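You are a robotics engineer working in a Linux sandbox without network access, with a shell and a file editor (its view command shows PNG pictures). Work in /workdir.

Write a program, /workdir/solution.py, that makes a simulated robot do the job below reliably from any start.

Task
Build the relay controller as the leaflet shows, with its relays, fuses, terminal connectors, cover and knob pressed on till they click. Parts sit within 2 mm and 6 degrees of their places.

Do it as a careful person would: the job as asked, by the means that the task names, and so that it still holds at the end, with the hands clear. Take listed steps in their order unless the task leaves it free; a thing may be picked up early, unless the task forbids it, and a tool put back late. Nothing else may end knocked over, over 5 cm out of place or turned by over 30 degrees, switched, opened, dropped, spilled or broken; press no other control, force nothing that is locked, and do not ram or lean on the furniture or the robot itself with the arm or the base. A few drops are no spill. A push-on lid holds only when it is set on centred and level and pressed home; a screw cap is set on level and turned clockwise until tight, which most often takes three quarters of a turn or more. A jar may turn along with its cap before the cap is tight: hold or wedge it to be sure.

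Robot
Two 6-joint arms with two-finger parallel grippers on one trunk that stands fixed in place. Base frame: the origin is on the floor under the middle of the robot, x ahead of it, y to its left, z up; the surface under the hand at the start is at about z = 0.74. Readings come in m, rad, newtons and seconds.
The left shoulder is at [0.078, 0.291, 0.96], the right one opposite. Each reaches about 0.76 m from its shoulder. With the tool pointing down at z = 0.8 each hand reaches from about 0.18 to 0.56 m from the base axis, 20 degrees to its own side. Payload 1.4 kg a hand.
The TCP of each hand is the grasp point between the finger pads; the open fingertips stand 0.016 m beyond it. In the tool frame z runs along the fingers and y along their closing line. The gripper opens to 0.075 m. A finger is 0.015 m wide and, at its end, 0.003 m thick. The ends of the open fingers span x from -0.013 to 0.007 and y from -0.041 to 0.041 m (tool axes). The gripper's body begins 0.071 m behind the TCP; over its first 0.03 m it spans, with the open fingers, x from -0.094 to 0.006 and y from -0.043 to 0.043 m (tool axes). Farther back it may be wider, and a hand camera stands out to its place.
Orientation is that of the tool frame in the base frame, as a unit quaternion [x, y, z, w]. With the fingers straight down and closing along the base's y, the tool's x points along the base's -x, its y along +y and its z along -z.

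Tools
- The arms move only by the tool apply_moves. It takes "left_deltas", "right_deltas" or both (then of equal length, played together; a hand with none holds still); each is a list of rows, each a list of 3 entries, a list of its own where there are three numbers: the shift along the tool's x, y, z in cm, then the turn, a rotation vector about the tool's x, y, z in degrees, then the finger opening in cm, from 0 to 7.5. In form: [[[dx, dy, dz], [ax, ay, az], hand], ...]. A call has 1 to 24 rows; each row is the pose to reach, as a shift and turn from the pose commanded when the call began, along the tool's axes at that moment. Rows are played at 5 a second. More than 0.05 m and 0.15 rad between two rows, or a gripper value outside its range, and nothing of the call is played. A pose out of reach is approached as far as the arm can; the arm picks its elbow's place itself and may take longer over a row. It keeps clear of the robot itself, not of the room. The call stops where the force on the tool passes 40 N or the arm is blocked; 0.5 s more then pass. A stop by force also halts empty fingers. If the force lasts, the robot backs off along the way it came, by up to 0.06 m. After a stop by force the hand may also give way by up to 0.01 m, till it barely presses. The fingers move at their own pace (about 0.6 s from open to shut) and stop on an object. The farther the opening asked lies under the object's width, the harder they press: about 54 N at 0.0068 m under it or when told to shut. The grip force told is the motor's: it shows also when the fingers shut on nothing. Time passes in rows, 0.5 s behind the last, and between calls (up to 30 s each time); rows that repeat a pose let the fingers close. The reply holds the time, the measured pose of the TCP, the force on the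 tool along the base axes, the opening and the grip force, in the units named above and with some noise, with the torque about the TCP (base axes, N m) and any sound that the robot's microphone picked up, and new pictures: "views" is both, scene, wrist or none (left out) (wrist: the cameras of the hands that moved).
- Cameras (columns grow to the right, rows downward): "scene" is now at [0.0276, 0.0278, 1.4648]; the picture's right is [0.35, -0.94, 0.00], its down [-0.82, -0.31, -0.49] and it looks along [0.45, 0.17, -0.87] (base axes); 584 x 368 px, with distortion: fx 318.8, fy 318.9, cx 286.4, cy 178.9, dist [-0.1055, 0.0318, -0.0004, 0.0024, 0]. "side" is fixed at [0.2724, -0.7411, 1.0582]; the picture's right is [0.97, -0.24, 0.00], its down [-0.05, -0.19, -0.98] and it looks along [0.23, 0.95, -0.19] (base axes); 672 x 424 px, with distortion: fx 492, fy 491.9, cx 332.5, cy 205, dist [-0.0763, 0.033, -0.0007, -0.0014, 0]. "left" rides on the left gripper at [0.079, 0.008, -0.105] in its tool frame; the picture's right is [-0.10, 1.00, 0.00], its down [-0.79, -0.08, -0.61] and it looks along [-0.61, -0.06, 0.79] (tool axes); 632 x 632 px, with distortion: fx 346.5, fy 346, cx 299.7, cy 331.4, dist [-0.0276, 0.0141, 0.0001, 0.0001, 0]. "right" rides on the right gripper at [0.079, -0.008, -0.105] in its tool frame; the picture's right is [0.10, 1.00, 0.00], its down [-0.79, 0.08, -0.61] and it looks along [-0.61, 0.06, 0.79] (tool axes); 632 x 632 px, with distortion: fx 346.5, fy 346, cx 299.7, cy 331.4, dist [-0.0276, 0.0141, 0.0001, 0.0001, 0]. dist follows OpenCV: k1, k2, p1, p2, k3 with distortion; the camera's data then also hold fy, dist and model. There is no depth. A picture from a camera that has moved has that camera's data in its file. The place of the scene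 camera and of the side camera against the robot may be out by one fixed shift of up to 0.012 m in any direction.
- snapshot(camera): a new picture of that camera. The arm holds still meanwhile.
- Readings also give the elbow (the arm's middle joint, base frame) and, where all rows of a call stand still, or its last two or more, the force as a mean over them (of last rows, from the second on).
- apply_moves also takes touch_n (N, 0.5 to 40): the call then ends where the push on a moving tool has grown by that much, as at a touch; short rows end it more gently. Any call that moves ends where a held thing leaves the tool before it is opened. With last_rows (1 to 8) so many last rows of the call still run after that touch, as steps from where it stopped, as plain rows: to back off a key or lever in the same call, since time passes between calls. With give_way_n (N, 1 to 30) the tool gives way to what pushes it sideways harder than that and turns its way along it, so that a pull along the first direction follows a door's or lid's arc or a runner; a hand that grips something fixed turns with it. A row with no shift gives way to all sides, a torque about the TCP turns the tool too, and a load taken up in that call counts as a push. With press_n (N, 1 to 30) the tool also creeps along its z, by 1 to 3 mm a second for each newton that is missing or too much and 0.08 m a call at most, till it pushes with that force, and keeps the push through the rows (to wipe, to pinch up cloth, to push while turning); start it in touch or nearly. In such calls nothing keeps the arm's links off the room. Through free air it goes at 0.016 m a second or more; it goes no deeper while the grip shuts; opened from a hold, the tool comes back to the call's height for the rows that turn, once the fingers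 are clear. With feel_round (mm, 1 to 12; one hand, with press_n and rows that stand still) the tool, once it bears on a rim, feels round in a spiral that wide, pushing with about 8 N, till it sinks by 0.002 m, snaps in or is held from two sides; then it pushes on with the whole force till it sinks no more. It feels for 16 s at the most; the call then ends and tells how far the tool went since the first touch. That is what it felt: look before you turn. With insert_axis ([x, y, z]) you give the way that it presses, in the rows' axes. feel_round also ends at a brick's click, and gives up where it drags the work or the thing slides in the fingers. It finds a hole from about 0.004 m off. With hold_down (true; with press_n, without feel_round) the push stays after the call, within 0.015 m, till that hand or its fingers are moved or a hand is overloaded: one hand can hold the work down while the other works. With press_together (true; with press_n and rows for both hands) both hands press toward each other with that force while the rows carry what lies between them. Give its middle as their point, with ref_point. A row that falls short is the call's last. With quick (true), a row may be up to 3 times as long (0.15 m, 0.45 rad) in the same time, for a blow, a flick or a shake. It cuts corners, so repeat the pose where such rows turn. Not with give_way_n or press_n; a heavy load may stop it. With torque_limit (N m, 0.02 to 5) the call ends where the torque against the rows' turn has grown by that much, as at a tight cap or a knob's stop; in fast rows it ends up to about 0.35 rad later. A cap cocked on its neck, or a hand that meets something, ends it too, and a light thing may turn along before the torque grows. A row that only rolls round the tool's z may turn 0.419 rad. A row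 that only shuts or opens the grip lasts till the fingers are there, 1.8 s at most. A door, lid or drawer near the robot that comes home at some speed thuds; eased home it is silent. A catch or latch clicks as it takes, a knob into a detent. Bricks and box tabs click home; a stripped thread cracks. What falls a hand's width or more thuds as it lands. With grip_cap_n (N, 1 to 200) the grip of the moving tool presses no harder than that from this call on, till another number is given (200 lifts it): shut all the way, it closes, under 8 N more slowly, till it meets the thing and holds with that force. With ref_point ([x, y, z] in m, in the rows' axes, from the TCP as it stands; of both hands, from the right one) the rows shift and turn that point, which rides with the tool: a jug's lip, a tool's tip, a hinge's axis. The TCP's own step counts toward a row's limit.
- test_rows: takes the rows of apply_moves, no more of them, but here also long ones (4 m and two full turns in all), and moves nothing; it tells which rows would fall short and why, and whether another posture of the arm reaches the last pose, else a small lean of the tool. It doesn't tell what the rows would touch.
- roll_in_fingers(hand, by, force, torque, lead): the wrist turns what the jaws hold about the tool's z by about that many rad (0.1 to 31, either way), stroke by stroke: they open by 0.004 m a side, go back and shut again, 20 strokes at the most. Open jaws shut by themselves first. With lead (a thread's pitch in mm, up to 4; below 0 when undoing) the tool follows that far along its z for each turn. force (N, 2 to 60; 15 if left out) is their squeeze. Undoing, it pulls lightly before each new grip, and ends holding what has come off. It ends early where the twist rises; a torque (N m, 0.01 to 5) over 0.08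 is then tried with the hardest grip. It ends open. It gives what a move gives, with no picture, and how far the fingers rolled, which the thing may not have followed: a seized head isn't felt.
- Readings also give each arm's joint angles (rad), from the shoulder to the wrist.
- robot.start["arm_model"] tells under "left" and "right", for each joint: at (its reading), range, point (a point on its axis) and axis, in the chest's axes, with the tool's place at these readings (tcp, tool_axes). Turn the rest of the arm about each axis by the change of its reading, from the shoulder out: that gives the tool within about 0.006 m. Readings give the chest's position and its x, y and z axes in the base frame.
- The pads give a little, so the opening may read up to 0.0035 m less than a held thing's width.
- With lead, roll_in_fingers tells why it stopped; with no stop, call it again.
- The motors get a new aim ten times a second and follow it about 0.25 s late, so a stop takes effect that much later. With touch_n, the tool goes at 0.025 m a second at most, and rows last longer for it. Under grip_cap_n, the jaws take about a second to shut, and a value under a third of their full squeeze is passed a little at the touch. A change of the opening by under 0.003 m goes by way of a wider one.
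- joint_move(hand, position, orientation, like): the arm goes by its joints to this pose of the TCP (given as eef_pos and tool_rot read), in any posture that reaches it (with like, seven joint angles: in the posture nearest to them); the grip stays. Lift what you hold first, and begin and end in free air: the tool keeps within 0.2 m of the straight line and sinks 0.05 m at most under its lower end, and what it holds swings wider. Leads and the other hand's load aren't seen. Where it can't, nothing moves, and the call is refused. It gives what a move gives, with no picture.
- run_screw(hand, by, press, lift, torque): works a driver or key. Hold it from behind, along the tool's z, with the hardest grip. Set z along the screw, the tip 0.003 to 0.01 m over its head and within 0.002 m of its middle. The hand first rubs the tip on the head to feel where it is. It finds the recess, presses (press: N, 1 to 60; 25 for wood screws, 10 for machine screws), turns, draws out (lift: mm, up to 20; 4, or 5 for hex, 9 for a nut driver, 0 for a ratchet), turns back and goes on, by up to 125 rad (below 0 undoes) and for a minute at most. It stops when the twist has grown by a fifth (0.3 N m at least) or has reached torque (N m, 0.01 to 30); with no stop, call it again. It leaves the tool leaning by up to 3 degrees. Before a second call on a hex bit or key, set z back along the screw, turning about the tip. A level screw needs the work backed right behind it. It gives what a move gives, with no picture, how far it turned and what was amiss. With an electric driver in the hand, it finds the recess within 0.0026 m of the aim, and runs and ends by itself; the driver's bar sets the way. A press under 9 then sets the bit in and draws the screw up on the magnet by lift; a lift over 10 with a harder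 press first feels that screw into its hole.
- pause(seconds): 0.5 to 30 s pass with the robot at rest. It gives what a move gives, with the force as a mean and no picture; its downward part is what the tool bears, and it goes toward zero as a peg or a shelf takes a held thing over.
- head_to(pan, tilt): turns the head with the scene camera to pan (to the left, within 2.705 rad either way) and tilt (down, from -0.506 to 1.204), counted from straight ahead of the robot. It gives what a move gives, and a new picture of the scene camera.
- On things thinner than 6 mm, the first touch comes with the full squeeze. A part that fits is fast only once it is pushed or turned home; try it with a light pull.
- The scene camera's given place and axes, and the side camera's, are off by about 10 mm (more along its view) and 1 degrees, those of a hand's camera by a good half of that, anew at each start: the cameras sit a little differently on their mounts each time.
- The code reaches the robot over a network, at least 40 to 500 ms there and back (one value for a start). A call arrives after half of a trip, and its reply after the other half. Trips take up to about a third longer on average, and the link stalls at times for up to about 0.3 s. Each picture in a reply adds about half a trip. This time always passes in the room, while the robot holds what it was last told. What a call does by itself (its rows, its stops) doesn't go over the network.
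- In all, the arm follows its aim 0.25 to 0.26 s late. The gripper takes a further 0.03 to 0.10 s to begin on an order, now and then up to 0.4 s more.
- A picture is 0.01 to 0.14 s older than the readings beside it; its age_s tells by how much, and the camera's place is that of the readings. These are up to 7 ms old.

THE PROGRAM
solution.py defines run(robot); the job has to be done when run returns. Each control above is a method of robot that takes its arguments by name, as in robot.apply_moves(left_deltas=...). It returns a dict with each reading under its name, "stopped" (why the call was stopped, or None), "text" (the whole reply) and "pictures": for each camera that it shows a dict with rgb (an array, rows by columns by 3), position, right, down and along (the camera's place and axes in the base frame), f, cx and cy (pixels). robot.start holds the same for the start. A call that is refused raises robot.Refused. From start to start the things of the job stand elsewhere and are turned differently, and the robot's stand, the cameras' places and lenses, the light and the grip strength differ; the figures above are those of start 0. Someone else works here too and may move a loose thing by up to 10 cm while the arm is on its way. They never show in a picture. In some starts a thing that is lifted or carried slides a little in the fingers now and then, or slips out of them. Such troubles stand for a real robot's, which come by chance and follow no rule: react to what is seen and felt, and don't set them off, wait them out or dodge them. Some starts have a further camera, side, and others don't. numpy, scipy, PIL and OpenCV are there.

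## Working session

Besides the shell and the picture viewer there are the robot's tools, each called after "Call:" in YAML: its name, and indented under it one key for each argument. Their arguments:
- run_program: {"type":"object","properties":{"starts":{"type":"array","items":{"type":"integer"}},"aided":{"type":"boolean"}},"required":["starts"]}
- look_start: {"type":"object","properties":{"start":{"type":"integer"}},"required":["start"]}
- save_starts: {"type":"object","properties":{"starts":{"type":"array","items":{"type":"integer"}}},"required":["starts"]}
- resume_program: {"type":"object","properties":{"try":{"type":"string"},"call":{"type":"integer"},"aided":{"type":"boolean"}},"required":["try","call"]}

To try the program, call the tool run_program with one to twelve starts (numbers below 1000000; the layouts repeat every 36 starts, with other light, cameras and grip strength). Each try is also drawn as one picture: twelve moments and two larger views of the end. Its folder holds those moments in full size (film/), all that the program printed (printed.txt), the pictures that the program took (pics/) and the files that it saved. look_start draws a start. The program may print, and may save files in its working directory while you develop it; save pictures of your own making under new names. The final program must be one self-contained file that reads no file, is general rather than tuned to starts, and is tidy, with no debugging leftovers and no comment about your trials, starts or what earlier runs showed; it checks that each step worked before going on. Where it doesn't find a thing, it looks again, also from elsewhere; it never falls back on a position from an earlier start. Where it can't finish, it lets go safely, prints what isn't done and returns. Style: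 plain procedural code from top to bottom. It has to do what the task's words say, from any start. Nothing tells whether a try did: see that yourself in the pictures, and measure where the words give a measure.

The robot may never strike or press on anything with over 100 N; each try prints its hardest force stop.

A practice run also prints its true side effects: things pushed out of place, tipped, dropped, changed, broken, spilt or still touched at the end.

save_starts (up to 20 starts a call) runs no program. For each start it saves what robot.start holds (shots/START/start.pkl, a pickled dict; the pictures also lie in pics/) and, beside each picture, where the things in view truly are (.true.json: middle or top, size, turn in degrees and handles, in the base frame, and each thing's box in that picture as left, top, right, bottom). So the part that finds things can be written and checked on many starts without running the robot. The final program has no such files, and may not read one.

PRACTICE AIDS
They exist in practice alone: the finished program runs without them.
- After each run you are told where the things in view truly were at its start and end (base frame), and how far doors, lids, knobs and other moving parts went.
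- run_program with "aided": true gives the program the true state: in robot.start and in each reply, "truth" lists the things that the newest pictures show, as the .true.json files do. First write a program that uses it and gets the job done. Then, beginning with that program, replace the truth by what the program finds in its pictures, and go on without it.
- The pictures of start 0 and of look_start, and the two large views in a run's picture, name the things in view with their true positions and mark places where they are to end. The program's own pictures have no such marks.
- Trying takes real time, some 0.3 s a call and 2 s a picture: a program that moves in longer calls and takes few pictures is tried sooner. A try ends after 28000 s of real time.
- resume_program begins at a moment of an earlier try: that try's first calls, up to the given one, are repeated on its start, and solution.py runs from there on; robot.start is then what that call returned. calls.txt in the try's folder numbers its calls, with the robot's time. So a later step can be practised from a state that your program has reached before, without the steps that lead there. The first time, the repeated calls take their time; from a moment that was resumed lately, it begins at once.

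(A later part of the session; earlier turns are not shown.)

```bash
cd /workdir && cat src/j_world.py src/g_room.py src/h_plan.py
```

```text
# ---------------------------------------------------------------- keeping track of what is on the table

def known(kind):
    return [thing for thing in things if thing["kind"] == kind]


def forget(thing):
    things[:] = [other for other in things if other is not thing]


def bodies(chosen):
    return [(thing["shape"], thing["pose"]) for thing in chosen]


def roughly(kind, spot):
    """A small part of which only the place is known."""
    _, width, height = np.sort(SHAPES[kind]["high"] - SHAPES[kind]["low"])
    return dict(kind=kind, shape=shape_of([drum(0, [np.hypot(width, height) / 2 + 2] * 2, (0, height), PAINTS[kind], 10)], 3),
                pose=shift(spot[0], spot[1], TABLE_Z), sure=False)


def covered(view, hiding, border):
    """The pixels behind some bodies, or within some pixels of them."""
    mask = np.zeros(tuple(view["size"][::-1]), np.uint8)
    for shape, pose in hiding:
        if carry(inv(view["pose"]) @ pose, shape["corners"])[:, 2].max() > 20:
            mask |= outline(view, shape["solids"], pose, np.zeros(2), view["size"])
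    return cv2.dilate(mask, np.ones((2 * border + 1,) * 2, np.uint8)) > 0


def in_plain_sight(view, points, hidden):
    pixels = project(view, points)
    return within(view, pixels, 4) & (sample(hidden.astype(np.float32), pixels) < 0.5) & (carry(inv(view["pose"]), points)[..., 2] > 20)


def table_map(view):
    """Notes the table's outline; gives a grid of spots and how far each lies within something that stands on the table."""
    brown = cv2.morphologyEx((table_likeness(view["tint"]) > 0.2).astype(np.uint8), cv2.MORPH_OPEN, np.ones((3, 3)))
    _, regions, stats, _ = cv2.connectedComponentsWithStats(brown)
    rows, columns = np.nonzero(regions == 1 + stats[1:, cv2.CC_STAT_AREA].argmax())
    link["table"] = ConvexHull(ground(view, np.c_[columns, rows][::5], TABLE_Z)[:, :2]).equations
    spots = np.stack(np.meshgrid(np.arange(100.0, 1000, 6), np.arange(-600.0, 900, 6), TABLE_Z + 8, indexing="ij"), -1)[:, :, 0]
    taken = on_table(spots[:, :, None], 8) & (sample(brown.astype(np.float32), project(view, spots)) < 0.5)
    return spots, 6 * cv2.distanceTransform(cv2.medianBlur(taken.astype(np.uint8), 5), cv2.DIST_L2, 3)


def find_large(view, kind):
    """Seeks a large thing all over the table."""
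    spots, depth = table_map(view)
    others = covered(view, bodies(thing for thing in things if thing["kind"] in LARGE and thing["kind"] != kind), 0)
    half = min(SHAPES[kind]["high"][:2])
    chosen = (depth > 0.6 * half) & (depth < 1.3 * half + 20) & in_plain_sight(view, spots, others)
    x, y, _ = spots[::2, ::2][chosen[::2, ::2]].T
    if not len(x):
        return dict(share=0.0)
    trials = lying_flat(kind, x[:, None], y[:, None], np.arange(0, 180 if kind in ("tray", "housing") else 360, 12))
    return best_fit(view, (known(kind) or [dict(shape=SHAPES[kind])])[0]["shape"], trials.reshape(-1, 4, 4), True)


def find_leaflet(view):
    """Marks the ground under and behind the standing leaflet as out of bounds."""
    spots, depth = table_map(view)
    core = (depth > 26) & in_plain_sight(view, spots, covered(view, bodies(thing for thing in things if thing["kind"] in LARGE), 8))
    count, regions, stats, _ = cv2.connectedComponentsWithStats(core.astype(np.uint8))
    if count > 1:
        region = (regions == 1 + stats[1:, cv2.CC_STAT_AREA].argmax()).astype(np.uint8)
        corners = cv2.convexHull(spots[cv2.dilate(region, np.ones((9, 9))) * depth > 0][:, :2].astype(np.float32))[:, 0]
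        things[:] = [thing for thing in things if thing["kind"] != "leaflet"]
        solid = np.array([(x, y, z) for x, y in corners.astype(float) for z in (0, 240)]), WHITE, True
        things.append(dict(kind="leaflet", shape=shape_of([solid], 3), pose=shift(0, 0, TABLE_Z)))


def blobs(view):
    """Kind, pixel and place of each patch of colour that may be a loose small part."""
    border, labels = 9 if view["hand"] else 2, view["labels"]
    hidden = covered(view, view["screens"] + bodies(thing for thing in things if thing["kind"] not in (*PAINTS, "tray")), border)
    neutral = ((labels >= NEUTRAL) | (view["image"].max(-1) < 52)) & ~covered(view, bodies(known("tray")), border)
    found = []
    for index, kind in enumerate(list(PAINTS)[:NEUTRAL] + [None]):
        mask = ((labels == index if kind else neutral) & ~hidden).astype(np.uint8)
        mask = cv2.morphologyEx(mask, cv2.MORPH_OPEN, np.ones((3 if view["hand"] else 1 + (kind is None),) * 2))
        count, regions, stats, centres = cv2.connectedComponentsWithStats(cv2.morphologyEx(mask, cv2.MORPH_CLOSE, np.ones((border + 1 | 1,) * 2)))
        spots = ground(view, centres[1:], TABLE_Z + 12)
        areas = stats[1:, cv2.CC_STAT_AREA] * (carry(inv(view["pose"]), spots)[:, 2] / view["focal"][0]) ** 2
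        for k in np.nonzero((areas > (130 if kind else 180)) & (areas < 3500) & on_table(spots[:, None], 12))[0]:
            region = regions == k + 1
            shade = kind or ("knob" if np.median(view["image"][region]) < 65 else "grey connector")
            found.append(dict(kind=shade, pixel=centres[k + 1], spot=spots[k], area=areas[k]))
            neutral &= cv2.dilate(region.astype(np.uint8), np.ones((border + 3 | 1,) * 2)) == 0
    return [blob for blob in found if not any(other["area"] > 1.8 * blob["area"] and norm(other["spot"] - blob["spot"]) < (17 if view["hand"] else 26)
                                              for other in found)], hidden


def follow_large(view, thing):
    """Brings the pose of a large thing up to date, if enough of it is in the picture."""
    points, _, beside = top_colours(thing["shape"])
    points = carry(thing["pose"], points[~beside])
    shown = in_plain_sight(view, points, covered(view, view["screens"], 5))
    if shown.mean() < 0.25:
        return False
    bare = (sample(table_likeness(view["tint"]), project(view, points[shown])) > 0.3).mean()
    firmness = slack(thing["pose"], UP, 5, 3, 3, 1)
    result = fit(view, thing["shape"], thing["pose"], firmness, view["screens"], (8, 5, 3, 2) if view["hand"] else (3, 2))
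    if result["share"] < 0.55 and (shown.mean() > 0.6 or bare > 0.2):
        result = sight(view, thing, 105 if bare > 0.2 else 21)
    if result["share"] >= 0.55:
        thing["pose"] = levelled(thing["kind"], result["pose"])
    return result["share"] >= 0.55


def notice(view):
    """Brings what is known up to date with a picture; gives the things seen, small ones with their pixel."""
    seen = [thing for thing in things if thing["kind"] in LARGE and follow_large(view, thing)]
    found, hidden = blobs(view)
    unseen = [thing for thing in things if thing["kind"] in PAINTS]
    for blob in sorted(found, key=lambda blob: -blob["area"]):
        distances = [norm((middle_of(thing) - blob["spot"])[:2]) + 99 * (thing["kind"] != blob["kind"]) for thing in unseen]
        if min(distances, default=99) < 25:
            thing = unseen.pop(int(np.argmin(distances)))
            if not thing["sure"] or min(distances) > 12:
                thing.update(roughly(blob["kind"], blob["spot"]))
        else:
            thing = roughly(blob["kind"], blob["spot"])
            things.append(thing)
        thing["pixel"] = blob["pixel"]
        seen.append(thing)
    for thing in unseen:
        if in_plain_sight(view, middle_of(thing) + lattice([-7, 7], [-7, 7], [0]), hidden).all():
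            forget(thing)
    return seen


def examine(view, thing):
    """Tells from a near picture just how a small part lies; true if it is such a part."""
    near = [other for other in things if other is not thing and (other.get("sure") or other["kind"] in LARGE)
            and norm((outskirts(other) - middle_of(thing))[:, :2], axis=1).min() < 60]
    floor = TABLE_Z + relief(*(other for other in things if other["kind"] in PAINTS))[0].take(cells(middle_of(thing)))
    best = identify(view, thing["kind"], thing["pixel"], floor, view["screens"] + bodies(near))[0]
    if best["share"] > 0.4:
        rest = rest_of(best["pose"])
        thing.update(shape=SHAPES[thing["kind"]], pose=best["pose"])
        attitude = turn(Z, heading((best["pose"] @ inv(rest))[:2, 0])) @ rest
        thing.update(pose=resting(thing["shape"], attitude, middle_of(thing), floor), sure=True)
    return best["share"] > 0.4


# ---------------------------------------------------------------- room for the hand

MAP_SIZE, MAP_CENTRE = (1100, 1700), np.array([100, 800])
MARGINS, MARGIN_COSTS = np.array([0, 1, 3, 6, 10]), np.array([np.inf, 20, 6, 2, 0])
GRIPPER_BODY = [((-96, -80), (-46, 46), (-70, -51)), ((-96, 9), (-66, 66), (-103, -69)),
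                ((-84, -4), (-40, 40), (-206, -103)), ((9, 76), (-16, 16), (-135, -108)),
                ((76, 101), (-26, 26), (-130, -101))]


def stamp(heights, points, value):
    cv2.fillConvexPoly(heights, cv2.convexHull(np.round((points[:, :2] + MAP_CENTRE)[:, ::-1] * 8).astype(np.int32)), value, shift=3)


def relief(*without):
    """How high things stand over the table, a pixel to the mm, grown by each of the margins."""
    heights = np.zeros(MAP_SIZE, np.uint8)
    solids = [carry(thing["pose"], solid[0]) for thing in things if not any(thing is other for other in without)
              for solid in thing["shape"]["solids"]]
    for corners in sorted(solids, key=lambda corners: corners[:, 2].max()):
        stamp(heights, corners, int(np.clip(corners[:, 2].max() - TABLE_Z + 0.5, 1, 245)))
    grown = [cv2.dilate(heights, cv2.getStructuringElement(cv2.MORPH_ELLIPSE, (2 * margin + 1,) * 2)) for margin in MARGINS[1:]]
    return np.array([layer + (layer > 0) * np.uint8(margin // 2) for layer, margin in zip(grown, MARGINS[1:])])


def cells(points):
    spots = np.clip(points[..., :2] + np.float32(MAP_CENTRE + 0.5), 0, np.float32(MAP_SIZE) - 1).astype(np.int32)
    return spots[..., 0] * MAP_SIZE[1] + spots[..., 1]


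def room(layers, poses, points):
    """For each pose, the index of the widest margin by which points that ride with it clear the table and all things."""
    grades = []
    for batch in np.array_split(poses.astype(np.float32), 1 + len(poses) // 300):
        spots = carry(batch, points)
        heights, places = spots[..., 2] - TABLE_Z, cells(spots)
        grades.append(sum((heights > layer.take(places)).all(1).astype(int) for layer in layers))
    return np.concatenate(grades)


@cache
def gripper_points(width):
    """Points on the outside of the gripper, holding something this wide and slightly opened."""
    points = []
    for side, slackness, z in lattice([-1, 1], [0, 4], np.r_[16, 13.8, np.arange(11, -16, -3), np.arange(-20, -43, -5.5)]):
        front, back, thick = (np.interp(-z, -FINGER_SECTIONS[:, 0], FINGER_SECTIONS[:, k]) for k in (1, 2, 3))
        inner = width / 2 + slackness
        section = np.linspace((front, inner + thick), (back, inner), 3 + int((front - back) / 14))
        points += [(x, side * y, z) for x, y in [(front, inner), *section]]
    for box in GRIPPER_BODY:
        filled = lattice(*[np.linspace(low, high, 2 + int((high - low) / 20)) for low, high in box])
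        points += list(filled[((filled == filled.min(0)) | (filled == filled.max(0))).sum(1) > (box[2][0] < -200)])
    return np.array(points, np.float32)


def footprint(shape, rest, border):
    """Points just over the table, under a thing in some attitude and for a border around it, in the thing's frame."""
    corners = carry(rest, shape["corners"])
    low, high = corners.min(0), corners.max(0)
    across = [np.linspace(a - border, b + border, 3 + int((b - a + 2 * border) / 13)) for a, b in zip(low[:2], high[:2])]
    return carry(inv(rest), lattice(*across, [low[2] + 0.5]))


def on_table(points, border):
    return (points[..., :2] @ link["table"][:, :2].T + link["table"][:, 2] < -border).all((-1, -2))


# ---------------------------------------------------------------- planning

BUILDER = "left"   # the hand that fits the parts; the other one only brings them within its reach
MOVE_COST, FUSE_PITCH = 30, -43
LARGE = ("housing", "board", "cover", "tray")
HANDLES = {"housing": slab(0, 0, 40, 16.5, (4, 8.9), SHELL), "board": slab(0, 0, 25, 17.2, (0, 10.7), SOCKET)}
DEPTHS = {"housing": [4.4], "board": [8], "cover": [13], "relay": [9], "knob": [11], "fuse": [14], "connector": [11, 6.5]}
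WORK_ZONE = shape_of([block((-100, 175), (-68, 68), (0, 1), TABLE)], 12)   # around the housing, with room for the tilted hand


def family(kind):
    return kind.split()[-1]


def rest_of(pose):
    """The one of the plain attitudes that a pose is nearest to."""
    return RESTS[(RESTS[:, 2, :3] @ pose[2, :3]).argmax()]


def grip_on(corners, attitude, depth, pitch, lean=0, along=0):
    """The tool's pose and opening for gripping across a solid, seen in an attitude in which the fingers close along y."""
    box = carry(attitude, corners)
    (x, y, _), (length, width, _) = (box.min(0) + box.max(0)) / 2, np.ptp(box, axis=0)
    share = np.clip(pitch / 43, -1, 1)
    x += along + share * (np.clip(length / 2 - 3.2, 0, 5) if pitch < 50 else 0) - 2 * (1 - abs(share))
    z = box[:, 2].max() - max(depth, 7 * bool(lean) + width / 2 * np.tan(np.radians(abs(lean)))) + 2.5 * abs(share)
    return inv(attitude) @ shift(x, y, z) @ pointing(0, pitch, lean) @ shift(-1.3, 0, -16), round(width)


def grips_at_rest(kind, rest, makeshift):
    """Ways to grip a thing that lies in some attitude: tool pose in its frame, width, cost, and whether it will do for fitting."""
    upright, sort, shape, grips = bool(rest[2, 2] > 0.5), family(kind), SHAPES[kind], []
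    for yaw in range(0, 360, 180 if kind in LARGE else 15):
        attitude, askew = turn(Z, yaw) @ rest, 0 if sort == "knob" and upright else abs((yaw + 45) % 90 - 45)
        endwise = abs(attitude[1, 2]) > 0.75
        corners = shape["corners"] if endwise or askew else HANDLES.get(kind, shape["solids"][0])[0]
        depths = DEPTHS[sort] if upright else [min(np.ptp(carry(rest, corners)[:, 2]) - 1, 12)]
        pitches = [0, 32, 45, 52] * makeshift if askew else [0, 10, 20, -12, 32, 45, 52, FUSE_PITCH][:4 if sort == "board" else 6 if kind in LARGE else 7 + upright]
        leans = [0, -14, 14, -22, 22] if sort == "cover" and makeshift else [0]
        for depth, pitch, lean, along in lattice(depths, pitches, leans, [0, -35, 35, -65, 65][:5 if sort == "cover" else 3 if kind in LARGE else 1]):
            grip, width = grip_on(corners, attitude, depth, pitch, lean, along)
            fits = upright and not (lean or along or askew) and (width > 20 or sort not in ("relay", "fuse"))
            fits = fits and (abs(pitch) <= 20 if kind in LARGE else pitch in (0, FUSE_PITCH * (sort == "fuse")))
            grips.append((grip, width, 25 * endwise + 4 * (depth < depths[0]) + abs(lean) + askew + abs(along) / 3, fits))
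    if sort == "housing" and makeshift:
        for x, yaw, pitch in lattice([-85, 85], [-90, 90], [0, 20, 32, 45]):
            grips.append((*grip_on(slab(x, 0, 5, 9, (0, 16), SHELL)[0], turn(Z, yaw), 11, pitch), 40, False))
    return grips


def efforts(hand, layers, poses, grips, widths):
    """How awkward it is for a hand to hold a thing at each pose in each grip, and the room that it has there."""
    tools = poses[:, None] @ grips
    cost, grades, spare = np.full(tools.shape[:2], np.inf), np.zeros(tools.shape[:2], int), np.zeros(tools.shape[:2])
    steep = tools[..., 2, 2] < -0.6
    spare[steep] = np.minimum(leeway(hand, tools[steep]), leeway(hand, shift(0, 0, 25) @ tools[steep]))
    for width in np.unique(widths):
        chosen = (spare > 0.5) & (widths == width)
        if chosen.any():
            grades[chosen] = room(layers, tools[chosen], gripper_points(width))
            cost[chosen] = MARGIN_COSTS[grades[chosen]] + 60 / (spare[chosen] + 1) + slant(tools[chosen][:, :3, 2], -UP) / 6
    return cost, grades


def free_places(thing, layers, rests, wanted=lambda spots: True):
    """Poses at which a thing may be set down on the table in some attitudes, with room to grip it anew."""
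    spots, shape = lattice(np.arange(235.0, 540, 12), np.arange(-230.0, 680, 12)), thing["shape"]
    free = cv2.distanceTransform((layers[0] == 0).astype(np.uint8), cv2.DIST_L2, 3).take(cells(spots))
    free = np.minimum(free, 90) * on_table(spots[:, None], 45) * wanted(spots)
    spots = spots[[k for k in best_distinct(free - norm(spots - (330, 120), axis=1) / 40, spots[:, None], 50, 26) if free[k] > 0]]
    poses = []
    for rest in rests:
        turned = np.array([resting(shape, turn(Z, yaw) @ rest, np.zeros(3), TABLE_Z) for yaw in range(0, 360, 30)])
        placed, foot = (shift(*spots.T, 0)[:, None] @ turned).reshape(-1, 4, 4), footprint(shape, rest, 6)
        poses.append(placed[(room(layers, placed, foot) == len(layers)) & on_table(carry(placed, foot), 10)])
    return np.concatenate(poses)


def plan(thing, goals, goal_costs, fitting):
    """The first move on the cheapest way, by way of free places, to bring a thing to one of the goal poses; or None."""
    layers, rest, count = relief(thing), rest_of(thing["pose"]), len(goals)
    rests = [RESTS[0]] if rest[2, 2] > 0.5 else [RESTS[0], rest] if rest[2, 2] > -0.5 else RESTS[[0, 1, 5]]
    for staged, makeshift, enough in ((False, False, 2 * MOVE_COST), (True, False, 7 * MOVE_COST), (True, True, np.inf)):
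        grips, widths, costs, fits = map(np.array, zip(*[grip for each in rests for grip in grips_at_rest(thing["kind"], each, makeshift)]))
        poses = np.concatenate([goals, [thing["pose"]]] + ([free_places(thing, layers, rests)] if staged else []))
        cost, grades = map(np.array, zip(*[efforts(hand, layers, poses, grips, widths) for hand in SIDE]))
        if fitting:
            cost[:, :count] += np.where(fits & (np.array(list(SIDE)) == BUILDER)[:, None, None], 0, np.inf)
        left_to_do = np.r_[goal_costs - np.min(goal_costs), np.full(len(poses) - count, np.inf)]
        for _ in range(4):
            onward = cost + left_to_do[:, None] + costs
            onward[:, count] = np.inf
            total = cost + onward.min(1, keepdims=True) + MOVE_COST
            left_to_do[count:] = total.min((0, 2))[count:]
        if left_to_do[count] < enough:
            hand, grip = np.unravel_index(total[:, count].argmin(), (len(SIDE), len(grips)))
            target = onward[hand, :, grip].argmin()
            return dict(hand=list(SIDE)[hand], grip=grips[grip], width=widths[grip], target=poses[target], cost=left_to_do[count],
                        goal=target if target < count else None, margins=MARGINS[grades[hand, [count, target], grip]])
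    return None


def distance_to_zone(sites, points):
    """How far the nearest of some points lies outside the work zone of a housing at each site."""
    local = carry(inv(sites), points)[..., :2]
    return norm(np.maximum(0, np.maximum(WORK_ZONE["low"][:2] - local, local - WORK_ZONE["high"][:2])), axis=-1).min(-1)


def outskirts(thing):
    return carry(thing["pose"], thing["shape"]["points"][::7])


def site_costs(housing, sites):
    """How ill each pose of the housing suits the work to be done on it, counting what would have to be cleared away."""
    out = sites[:, :2, 3] - shoulder(BUILDER)[:2]
    cost = ((norm(out, axis=1) - 375) / 18) ** 2 + (np.einsum("ni,ni->n", unit(out), sites[:, :2, 0]) / 0.17) ** 2
    tools = np.concatenate([shift(np.array([20, 37]), 0, 27) @ pointing(180, FUSE_PITCH) @ shift(0, 0, -16)]
                           + [shift(x, y, 42) @ pointing(np.array([0, 180])) for x in (-60, 60) for y in (-41, 41)])
    cost += 150 / np.maximum(leeway(BUILDER, sites[:, None] @ tools).min(1), 1e-3)
    cost[~on_table(carry(sites, housing["shape"]["corners"]), 20)] = np.inf
    for thing in things:
        if thing is not housing:
            distance = distance_to_zone(sites, outskirts(thing))
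            cost += np.where(distance > 0, 6 * np.exp(-distance / 15), {"tray": 1e4, "leaflet": 1e4, "board": 70, "cover": 60}.get(thing["kind"], 30))
    return cost


def best_sites(housing):
    """The poses for the housing that suit the work best, and their costs."""
    radius, bearing, yaw = lattice(np.arange(320, 461, 14), np.arange(-50, 51, 2.5), [-105, -90, -75, 75, 90, 105]).T
    sites = shift(*shoulder(BUILDER)[:2], TABLE_Z) @ turn(Z, bearing) @ shift(radius, 0, 0) @ turn(Z, yaw)
    cost = site_costs(housing, sites)
    chosen = best_distinct(-cost, carry(sites, [(-90, 0, 0), (90, 0, 0)]), 30, 8)
    return sites[chosen], cost[chosen]
```

```bash
cd /workdir && cat src/c_vision.py src/e_calib.py src/f_parts.py
```

```text
# ---------------------------------------------------------------- pictures

def tint(rgb):
    """Colours as red-green, yellow-blue and a lightly weighted brightness."""
    r, g, b = np.moveaxis(np.log(np.maximum(rgb, 0) + 25.0), -1, 0)
    return np.stack([r - g, (r + g) / 2 - b, 0.15 * (r + g + b)], -1).astype(np.float32)


def lit(paint, normal):
    """A paint's colour on a face: upright faces are darker and lack the sheen of those that look up."""
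    upward = np.maximum(np.asarray(normal)[..., 2:], -0.2)
    return np.maximum(np.array(paint) - 22 * (1 - upward), 5) * (0.56 + 0.44 * upward)


def likeness(tints, expected, width):
    return np.exp(-0.5 * (((tints - expected) / width) ** 2).sum(-1))


def table_likeness(tints):
    return likeness(tints, tint(TABLE), np.float32([0.06, 0.09, 0.4]))


def balanced(rgb):
    """The picture with its colours scaled so that the table has its usual brown; burnt-out parts stay white."""
    rgb = rgb.astype(np.float32)
    pixels = rgb[::4, ::4].reshape(-1, 3) + 1
    warm, yellow = np.log(pixels[:, 0] / pixels[:, 1]), np.log(pixels[:, 1] / pixels[:, 2])
    brown = (warm > 0.08) & (warm < 0.36) & (yellow > 0.02) & (yellow < 0.42) & (pixels[:, 0] > 40)
    image = rgb * (TABLE / np.median(pixels[brown], 0)).astype(np.float32) if brown.sum() > 200 else rgb
    burnt = np.clip((rgb.min(-1, keepdims=True) - 215) / 25, 0, 1)
    return image + burnt * (image.max(-1, keepdims=True) - image)


def camera_pose(picture):
    axes = np.array([picture["right"], picture["down"], picture["along"]]).T
    return frame(Rotation.from_matrix(axes).as_matrix(), np.array(picture["position"]) * 1000)


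def view_of(picture, pose):
    image = balanced(picture["rgb"])
    tints = tint(image)
    return dict(image=image, tint=tints, labels=sort_colours(tints), pose=pose, size=np.array(image.shape[1::-1]), dist=picture["dist"],
                focal=np.array([picture["f"], picture["fy"]]), centre=np.array([picture["cx"], picture["cy"]]))


def lens(view, points):
    """The pixels of points given in the camera's frame."""
    depth = np.maximum(points[..., 2], 1e-3)
    x, y = np.clip(points[..., 0] / depth, -2, 2), np.clip(points[..., 1] / depth, -2, 2)
    k1, k2, p1, p2, k3 = view["dist"]
    r = x * x + y * y
    gain = 1 + r * (k1 + r * (k2 + r * k3))
    bent = np.stack([x * gain + 2 * p1 * x * y + p2 * (r + 2 * x * x),
                     y * gain + 2 * p2 * x * y + p1 * (r + 2 * y * y)], -1)
    return bent * view["focal"] + view["centre"]


def project(view, points):
    return lens(view, carry(inv(view["pose"]), points))


def rays(view, pixels):
    """The directions through pixels, in the camera's frame and one unit deep."""
    directions = np.zeros(np.shape(pixels)[:-1] + (3,)) + UP
    for _ in range(6):
        directions[..., :2] += (pixels - lens(view, directions)) / view["focal"]
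    return directions


def ground(view, pixels, z):
    """Where the rays through pixels come down to a height."""
    eye, directions = view["pose"][:3, 3], rays(view, pixels) @ view["pose"][:3, :3].T
    return eye + directions * (z - eye[2]) / np.minimum(directions[..., 2:], -1e-3)


def within(view, pixels, border=0):
    return ((pixels >= border) & (pixels <= view["size"] - 1 - border)).all(-1)


def sample(image, pixels):
    count, shape = int(np.prod(pixels.shape[:-1])), pixels.shape[:-1] + image.shape[2:]
    flat = np.zeros((count + 1024 - count % 1024, 2), np.float32)
    flat[:count] = pixels.reshape(-1, 2)
    values = cv2.remap(image, flat.reshape(-1, 1024, 2), None, cv2.INTER_LINEAR, borderMode=cv2.BORDER_REPLICATE)
    return values.reshape((-1,) + image.shape[2:])[:count].reshape(shape)


def render(eye, bodies, directions):
    """Depth, paint, normal and index of the first of the (shape, pose) bodies that each ray meets."""
    count = len(directions)
    depth, colour, normal, owner = np.full(count, 1e6), np.tile(TABLE, (count, 1)), np.tile(UP, (count, 1)), np.full(count, -1)
    for index, (shape, pose) in enumerate(bodies):
        T = inv(eye) @ pose
        for (corners, paint, _), planes in zip(shape["solids"], shape["faces"]):
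            corners = carry(T, corners)
            if corners[:, 2].max() < 1:
                continue
            near = np.arange(count)
            if corners[:, 2].min() > 1:
                flat = corners[:, :2] / corners[:, 2:]
                low, high = flat.min(0), flat.max(0)
                near = np.nonzero((directions[:, 0] > low[0]) & (directions[:, 0] < high[0])
                                  & (directions[:, 1] > low[1]) & (directions[:, 1] < high[1]))[0]
            if not len(near):
                continue
            normals = planes[:, :3] @ T[:3, :3].T
            facing = directions[near] @ normals.T
            crossing = (normals @ T[:3, 3] - planes[:, 3]) / (facing + 1e-12)
            entries = np.where(facing < 0, crossing, -1e9)
            entry = entries.max(1)
            hit = (entry < np.where(facing < 0, 1e9, crossing).min(1)) & (entry > 0) & (entry < depth[near])
            near, face = near[hit], entries[hit].argmax(1)
            depth[near], colour[near], owner[near] = entry[hit], paint, index
            normal[near] = normals[face] @ eye[:3, :3].T
    return depth, colour, normal, owner


def expected_edges(view, shape, pose, others, creases=True):
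    """The edge points of a body that should show: index, pixel, normal and the colour step across."""
    T = inv(view["pose"]) @ pose
    points = carry(T, shape["points"])
    pixels = lens(view, points)
    index = np.nonzero((points[:, 2] > 20) & within(view, pixels, 6))[0]
    points, pixels = points[index], pixels[index]
    along = lens(view, points + 0.1 * shape["directions"][index] @ T[:3, :3].T) - pixels
    crosswise = norm(along, axis=1) * 10 * points[:, 2] / view["focal"][0] > 0.3
    normals = unit(along)[:, ::-1] * (-1, 1)
    probes = np.vstack([points / points[:, 2:], rays(view, pixels + 0.8 * normals), rays(view, pixels - 0.8 * normals)])
    depth, paint, facing, owner = (np.array(np.split(part, 3))
                                  for part in render(view["pose"], [(shape, pose)] + list(others), probes))
    steps = lit(paint[1], facing[1]) - lit(paint[2], facing[2])
    shown = crosswise & (depth[0] > points[:, 2] - 0.15) & (owner[1:] == 0).any(0) & (norm(steps, axis=1) > 12)
    shown &= creases | (norm(paint[1] - paint[2], axis=1) > 12)
    return index[shown], pixels[shown], normals[shown], steps[shown]


def telling(steps):
    """The direction in colour along which to seek each step; small changes of brightness may be shadow."""
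    bright = steps.mean(1, keepdims=True)
    return unit(steps - 0.6 * bright - 0.35 * np.clip(bright, -40, 40))


def find_edges(view, pixels, normals, steps, reach):
    """The nearby place of each expected edge in the picture, and how far it is to be trusted."""
    offsets = np.arange(-reach - 1, reach + 1.01, 0.5)
    lines = pixels[:, None] + offsets[None, :, None] * normals[:, None]
    sideways = (normals[:, ::-1] * (1, -1))[:, None]
    profile = sum(sample(view["image"], lines + k * sideways) for k in (-1.2, 0, 1.2)) / 3
    hue = telling(steps)
    slope = np.einsum("nsc,nc->ns", profile[:, 3:] - profile[:, :-3], hue)
    offsets = (offsets[3:] + offsets[:-3]) / 2
    wanted = 0.45 * (steps * hue).sum(1)
    peak = np.pad((slope[:, 1:-1] >= slope[:, 2:]) & (slope[:, 1:-1] > slope[:, :-2]), ((0, 0), (1, 1)))
    merit = peak * np.minimum(slope, wanted[:, None] + 0.2 * slope) * np.exp(-0.5 * (offsets / (0.8 * reach)) ** 2)
    i, j = np.arange(len(pixels)), merit.argmax(1).clip(1, len(offsets) - 2)
    before, top, after = slope[i, j - 1], slope[i, j], slope[i, j + 1]
    offset = offsets[j] + 0.5 * np.clip(0.5 * (before - after) / np.minimum(before - 2 * top + after, -1e-6), -1, 1)
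    trust = (peak[i, j] & (top > np.maximum(2.5, 0.2 * wanted))) * np.minimum(top / 15, 1)
    return pixels + offset[:, None] * normals, trust


def slack(pose, normal, slide, spin, lift, tilt):
    """How firmly a body is expected to keep to a plane, as an information matrix in its own axes."""
    across = np.outer(pose[:3, :3].T @ normal, pose[:3, :3].T @ normal)
    along, zero = np.eye(3) - across, np.zeros((3, 3))
    return np.block([[along / slide ** 2 + across / lift ** 2, zero], [zero, across / spin ** 2 + along / tilt ** 2]])


def image_slopes(view, T, points, directions):
    """How far body points move along picture directions as the body shifts and turns in its own axes."""
    seen = carry(T, points)
    pull = np.c_[directions, -(directions * seen[:, :2]).sum(1) / seen[:, 2]] @ T[:3, :3] * view["focal"][0] / seen[:, 2:]
    return np.c_[pull, np.radians(np.cross(points, pull))]


def fit(view, shape, pose, firmness, others=(), reaches=(4, 2.5, 2), expected=None):
    """Moves a body till its edges lie on those in the picture; share tells how many of them do."""
    expected, to_camera = pose if expected is None else expected, inv(view["pose"])
    for reach in reaches:
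        index, pixels, normals, steps = expected_edges(view, shape, pose, others, reach < 3.5)
        if len(index) < 8:
            return dict(pose=pose, share=0.0, found=0, missed=0, weight=np.zeros((6, 6)))
        found, trust = find_edges(view, pixels, normals, steps, reach)
        for scale in np.geomspace(reach, max(0.5, reach / 5), 5):
            misses = ((found - lens(view, carry(to_camera @ pose, shape["points"][index]))) * normals).sum(1)
            slopes = image_slopes(view, to_camera @ pose, shape["points"][index], normals)
            weighted = slopes.T * trust / (1 + (misses / scale) ** 2) ** 2
            weight = weighted @ slopes
            pose = pose @ twist(np.linalg.solve(weight + firmness, weighted @ misses - firmness @ untwist(inv(expected) @ pose)))
    good = (trust > 0) & (np.abs(misses) < 1)
    shares = eigh((slopes.T * good) @ slopes + firmness / 2, slopes.T @ slopes + firmness, eigvals_only=True)
    return dict(pose=pose, share=(good.mean() + shares[0]) / 2, found=good.sum(), missed=(~good).sum(), weight=weight)


def blend(view, shape, pose, firmness, others=(), blurs=(7, 3.5)):
    """Moves a body till its blurred colours lie on those in the picture: coarse, but from far off."""
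    expected, to_camera = pose, inv(view["pose"])
    for blur in blurs:
        corners = project(view, carry(pose, shape["corners"]))
        low, high = np.maximum(corners.min(0) - 3 * blur, 0), np.minimum(corners.max(0) + 3 * blur, view["size"] - 1)
        if (high - low).min() < 4 * blur:
            break
        grid = np.stack(np.meshgrid(*(np.arange(a, b, blur / 1.3) for a, b in zip(low, high))), -1)
        directions = rays(view, grid.reshape(-1, 2))
        depth, paint, normal, owner = render(view["pose"], [(shape, pose)] + list(others), directions)
        wanted, cover, depth, hidden = (cv2.GaussianBlur(layer.astype(np.float32).reshape(grid.shape[:2] + (-1,)), (0, 0), 1.3).reshape(len(owner), -1)
                                        for layer in (tint(lit(paint, normal)), owner == 0, depth * (owner == 0), owner > 0))
        used = (cover[:, 0] > 0.02) & (hidden[:, 0] < 0.05)
        points = carry(inv(to_camera @ pose), (directions * depth)[used] / cover[used])
        image = cv2.GaussianBlur(view["tint"], (0, 0), blur)
        gradients = [cv2.Sobel(image, -1, *order, scale=1 / 8) for order in ((1, 0), (0, 1))]
        for _ in range(7 * used.any()):
            pixels = lens(view, carry(to_camera @ pose, points))
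            misses = (wanted[used] - sample(image, pixels)) * (1, 1, 0.5)
            trust = np.repeat(150 * within(view, pixels) / (1 + (misses ** 2).sum(1) / 0.04), 3)
            steep = np.stack([sample(gradient, pixels) * (1, 1, 0.5) for gradient in gradients], -1)
            slopes = image_slopes(view, to_camera @ pose, np.repeat(points, 3, axis=0), steep.reshape(-1, 2))
            weighted = slopes.T * trust
            pose = pose @ twist(np.linalg.solve(weighted @ slopes + firmness,
                                                weighted @ misses.ravel() - firmness @ untwist(inv(expected) @ pose)))
    return pose


def best_distinct(scores, pixels, apart, keep):
    """Indices of the best scoring poses whose points differ in the picture."""
    chosen, scores = [], scores.copy()
    for _ in range(keep):
        chosen.append(scores.argmax())
        scores[np.abs(pixels - pixels[chosen[-1]]).max((1, 2)) < apart] = -np.inf
    return chosen


def by_edges(view, shape, pose, trials, others=(), keep=3):
    """The trial poses, all near a pose, under which the body's edges meet the strongest contrast."""
    index, _, normals, steps = expected_edges(view, shape, pose, others)
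    if len(index) < 8:
        return [pose]
    some = np.unique(np.linspace(0, len(index) - 1, 160).astype(int))
    normals, steps = normals[some], steps[some]
    pixels = lens(view, carry(inv(view["pose"]) @ trials, shape["points"][index[some]]))
    image = cv2.GaussianBlur(view["image"], (0, 0), 1.2)
    hue = telling(steps)
    contrast = ((sample(image, pixels + 3 * normals) - sample(image, pixels - 3 * normals)) * hue).sum(-1)
    scores = np.clip(contrast / np.maximum((steps * hue).sum(1), 20), -0.3, 0.7).mean(1)
    return trials[best_distinct(scores, pixels, 6, keep)]


def top_colours(shape):
    """Points on and around a body as it looks from above, their tints, and which are table."""
    low, high = shape["low"] - 12, shape["high"] + 12
    step = np.sqrt(np.prod((high - low)[:2]) / 500)
    spots = lattice(np.arange(low[0] + step / 2, high[0], step), np.arange(low[1] + step / 2, high[1], step))
    eye = shift(0, 0, 5000) @ DOWN
    directions = np.c_[spots * (-1, 1) / 5000, np.ones(len(spots))]
    depth, colour, _, owner = render(eye, [(shape, np.eye(4))], directions)
    return carry(eye, directions * np.where(owner < 0, 5000 - shape["low"][2], depth)[:, None]), tint(colour), owner < 0


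def by_colours(view, shape, trials, keep=3, blur=1.5):
    """The trial poses under which an upright body's colours agree best with the picture."""
    points, tints, on_table = top_colours(shape)
    image, scores = cv2.GaussianBlur(np.dstack([view["tint"], table_likeness(view["tint"])]), (0, 0), blur), []
    for batch in np.array_split(trials, 1 + len(trials) // 2000):
        pixels = lens(view, carry(inv(view["pose"]) @ batch, points))
        seen = sample(image, pixels)
        merit = np.where(on_table, seen[..., 3] - 0.7, likeness(seen[..., :3], tints, np.float32(0.2)) + 0.2 - 1.5 * seen[..., 3])
        scores.append((merit * within(view, pixels)).mean(1))
    ends = carry(trials, [shape["low"], shape["high"]])
    return trials[best_distinct(np.concatenate(scores), ends, 10, keep)]



# ---------------------------------------------------------------- finding large things

def lying_flat(kind, x, y, yaw):
    return shift(x, y, TABLE_Z - SHAPES[kind]["low"][2]) @ turn(Z, yaw)


def levelled(kind, pose):
    return lying_flat(kind, *pose[:2, 3], heading(pose[:2, 0]))


def best_fit(view, shape, trials, loose):
    """A large thing's best fit from among trial poses."""
    firmness, results = slack(trials[0], UP, 30, 15, *((15, 3) if loose else (4, 1))), []
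    for trial in by_colours(view, shape, trials, blur=0.008 * view["size"][0] if view["hand"] else 1.5):
        rough = blend(view, shape, trial, firmness, view["screens"], (7, 3.5) if view["hand"] else (3, 1.5))
        results.append(fit(view, shape, rough, firmness, view["screens"], (6, 4, 2.5, 2) if view["hand"] else (3, 2, 2)))
        if results[-1]["share"] > 0.7:
            break
    return max(results, key=lambda result: result["share"])


def sight(view, thing, reach, loose=False):
    """Finds a large thing within reach of where it was."""
    x, y, yaw = lattice(spread(reach, 7), spread(reach, 7), spread(min(reach / 3, 42), 7)).T
    return best_fit(view, thing["shape"], thing["pose"] @ shift(x, y, 0) @ turn(Z, yaw), loose)


def yellow_end(view, pose):
    """Above zero where the housing's yellow mark shows as a pose has it, below zero where it shows at the other end."""
    marks = carry(pose @ turn(Z, np.array([0, 180])), lattice([-87, -85], np.arange(-48, -33, 2), [16]))
    pixels = project(view, marks)
    yellow = (sample(view["tint"], pixels)[..., 1] > 0.45).mean(1) - 0.4
    return (yellow * within(view, pixels).all(1)) @ (1, -1)


# ---------------------------------------------------------------- calibrating the arms and cameras

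def solve_calibration(sightings):
    """Joint offsets, camera mounts and landmark places that agree best with all sightings."""
    marks = list({id(s["thing"]): s["thing"] for s in sightings}.values())
    which = [[mark is s["thing"] for mark in marks].index(True) for s in sightings]
    noise = np.diag(np.array([1, 1, 1, 0.25, 0.25, 0.25]) ** 2)
    scales = [np.linalg.cholesky(inv(inv(s["weight"] + 1e-4 * np.eye(6)) + noise * (1 if s["hand"] else 16))).T for s in sightings]
    fingers = {hand: np.linalg.cholesky(arms[hand]["finger weight"] + 1e-6 * np.eye(6)).T for hand in SIDE}

    def unpack(v):
        offsets = {hand: v[12 * i:12 * i + 6] for i, hand in enumerate(SIDE)}
        eyes = {hand: arms[hand]["stated eye"] @ twist(v[12 * i + 6:12 * i + 12]) for i, hand in enumerate(SIDE)}
        return offsets, eyes, twist(v[24:30]), [lying_flat(mark["kind"], *place) for mark, place in zip(marks, v[30:].reshape(-1, 3))]

    def misfits(v):
        offsets, eyes, head, places = unpack(v)
        errors = []
        for s, index, scale in zip(sightings, which, scales):
            camera = forward(s["hand"], s["stated"] + offsets[s["hand"]]) @ eyes[s["hand"]] if s["hand"] else s["stated"] @ head
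            error = scale @ untwist(inv(camera @ s["seen"]) @ places[index])
            errors.append(error / (1 + error @ error / 12) ** 0.4)
        for i, hand in enumerate(SIDE):
            errors += [offsets[hand] / (1, 1.5, 1.5, 2, 2, 3), v[12 * i + 6:12 * i + 12] / (6, 6, 8, 0.4, 0.4, 0.4),
                       fingers[hand] @ untwist(arms[hand]["finger eye"] @ inv(eyes[hand]))]
        return np.concatenate(errors + [v[24:30] / (10, 10, 15, 1, 1, 1)])

    first = [np.r_[arms[hand]["offset"], untwist(inv(arms[hand]["stated eye"]) @ arms[hand]["eye"])] for hand in SIDE]
    first += [untwist(link["head"])] + [np.r_[mark["pose"][:2, 3], heading(mark["pose"][:2, 0])] for mark in marks]
    result = least_squares(misfits, np.concatenate(first), max_nfev=12, x_scale="jac")
    offsets, eyes, link["head"], places = unpack(result.x)
    for hand in SIDE:
        arms[hand].update(offset=offsets[hand], eye=eyes[hand])
    for mark, place in zip(marks, places):
        mark["pose"] = place
    return norm(result.fun[:6 * len(sightings)].reshape(-1, 6), axis=1)


def sighting(view, thing, result):
    return dict(hand=view["hand"], stated=view["stated"], seen=inv(view["pose"]) @ result["pose"], weight=result["weight"], thing=thing)

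# ---------------------------------------------------------------- finding small parts

PAINTS = {"relay": BLUE, "yellow fuse": YELLOW, "red fuse": RED, "green connector": GREEN,
          "orange connector": ORANGE, "grey connector": GREY, "knob": BLACK}
NEUTRAL = 5   # from this index on, the paints have no hue
RESTS = np.array([np.eye(4), turn(Y, 90), turn(Y, -90), turn(X, 90), turn(X, -90), turn(X, 180)])


def sort_colours(tints):
    """For each tint the index of the part in PAINTS that it may belong to, or -1 for the table."""
    samples = [(index, tint(colour)) for index, paint in enumerate(np.array(list(PAINTS.values())))
               for colour in (0.6 * lit(paint, 0 * UP), 1.1 * lit(paint, 0 * UP), 0.8 * paint, 1.25 * paint - 20, paint + 45)]
    samples += [(-1, tint(TABLE * gain)) for gain in (0.3, 0.45, 0.7, 1.1)]
    labels, centres = map(np.array, zip(*samples))
    return labels[((centres ** 2).sum(1) - 2 * tints @ centres.T).argmin(-1)]


def resting(shape, attitude, middle, floor):
    """The pose of a part in some attitude, with its main solid's middle over a point and its foot on a floor."""
    x, y, _ = middle - carry(attitude, [shape["solids"][0][0].mean(0)])[0]
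    return shift(x, y, floor - carry(attitude, shape["corners"])[:, 2].min()) @ attitude


def middle_of(thing):
    return carry(thing["pose"], [thing["shape"]["solids"][0][0].mean(0)])[0]


def outline(view, solids, pose, origin, size):
    """The picture of solids as a mask, within a window."""
    mask = np.zeros(tuple(size[::-1]), np.uint8)
    for corners, _, _ in solids:
        pixels = (project(view, carry(pose, corners)) - origin) * 8
        cv2.fillConvexPoly(mask, cv2.convexHull(pixels.astype(np.int32)), 1, shift=3)
    return mask


def agreement(view, shape, pose, others, pixels):
    """How well the colours at some pixels agree with a body, each of whose faces may be lit in its own way."""
    _, paint, normal, owner = render(view["pose"], [(shape, pose)] + list(others), rays(view, pixels))
    seen, wanted, main = sample(view["tint"], pixels), tint(lit(paint, normal)), (paint == shape["solids"][0][1]).all(1)
    merit = np.where(owner < 0, table_likeness(seen), likeness(seen, wanted, 0.3) * (1 - table_likeness(seen)))
    faces = np.where(owner == 0, np.round(normal @ pose[:3, :3]) @ (1, 3, 9), np.nan)
    for face in np.unique(faces[main & (owner == 0)]):
        on = faces == face
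        lighting = np.clip(np.median((seen - wanted)[on & main], 0), -0.45, 0.45)
        close = likeness(seen[on], wanted[on] + np.where(main[on, None], 1, (0, 0, 1)) * lighting,
                         np.where(main[on, None], (0.17, 0.17, 0.08), (0.4, 0.4, 0.15)))
        merit[on] = close * (1 - table_likeness(seen[on]))
    return merit.mean()


def identify(view, kind, pixel, floor, others):
    """The ways in which a part may lie near a pixel, the likeliest first."""
    shape, own = SHAPES[kind], list(PAINTS).index(kind)
    painted = [solid for solid in shape["solids"] if solid[1] == PAINTS[kind]]
    spot = ground(view, pixel, floor + 12)
    half = int(26 * view["focal"][0] / norm(spot - view["pose"][:3, 3])) + 3
    size, origin = np.array([2 * half + 1] * 2), np.round(pixel).astype(int) - half
    labels = view["labels"]
    evidence = np.select([labels == own, labels < 0, labels >= NEUTRAL], [1, -1, 0.8 if own >= NEUTRAL else 0.15], -0.1)
    evidence = cv2.getRectSubPix(evidence.astype(np.float32), (3 * half + 1 | 1,) * 2, tuple(map(float, origin + half)))
    guesses = []
    for rest in RESTS:
        for quarter in range(0, 360, 360 if kind == "knob" and abs(rest[2, 2]) > 0.5 else 90):
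            tried = []
            for yaw in range(quarter, quarter + 90, 15):
                pose = resting(shape, turn(Z, yaw) @ rest, spot, floor)
                scores = cv2.matchTemplate(evidence, outline(view, painted, pose, origin, size).astype(np.float32), cv2.TM_CCORR)
                moved = np.array(cv2.minMaxLoc(scores)[3]) - (len(scores) - 1) / 2
                tried.append((scores.max(), shift(*(ground(view, pixel + moved, floor + 12) - spot)) @ pose))
            guesses.append(max(tried, key=lambda guess: guess[0]))
    pixels, best = origin + lattice(*[np.arange(0, 2 * half, half / 22)] * 2), max(score for score, _ in guesses)
    results = []
    for score, pose in guesses:
        if score >= 0.7 * best or pose[2, 2] > 0.5:
            result = fit(view, shape, pose, slack(pose, UP, 8, 12, 2.5, 2), others, (5, 3, 2))
            result["merit"] = (result["share"] + 0.15 * pose[2, 2]
                               + 12 * agreement(view, shape, result["pose"], others, pixels))
            results.append(result)
    return sorted(results, key=lambda result: -result["merit"])
```

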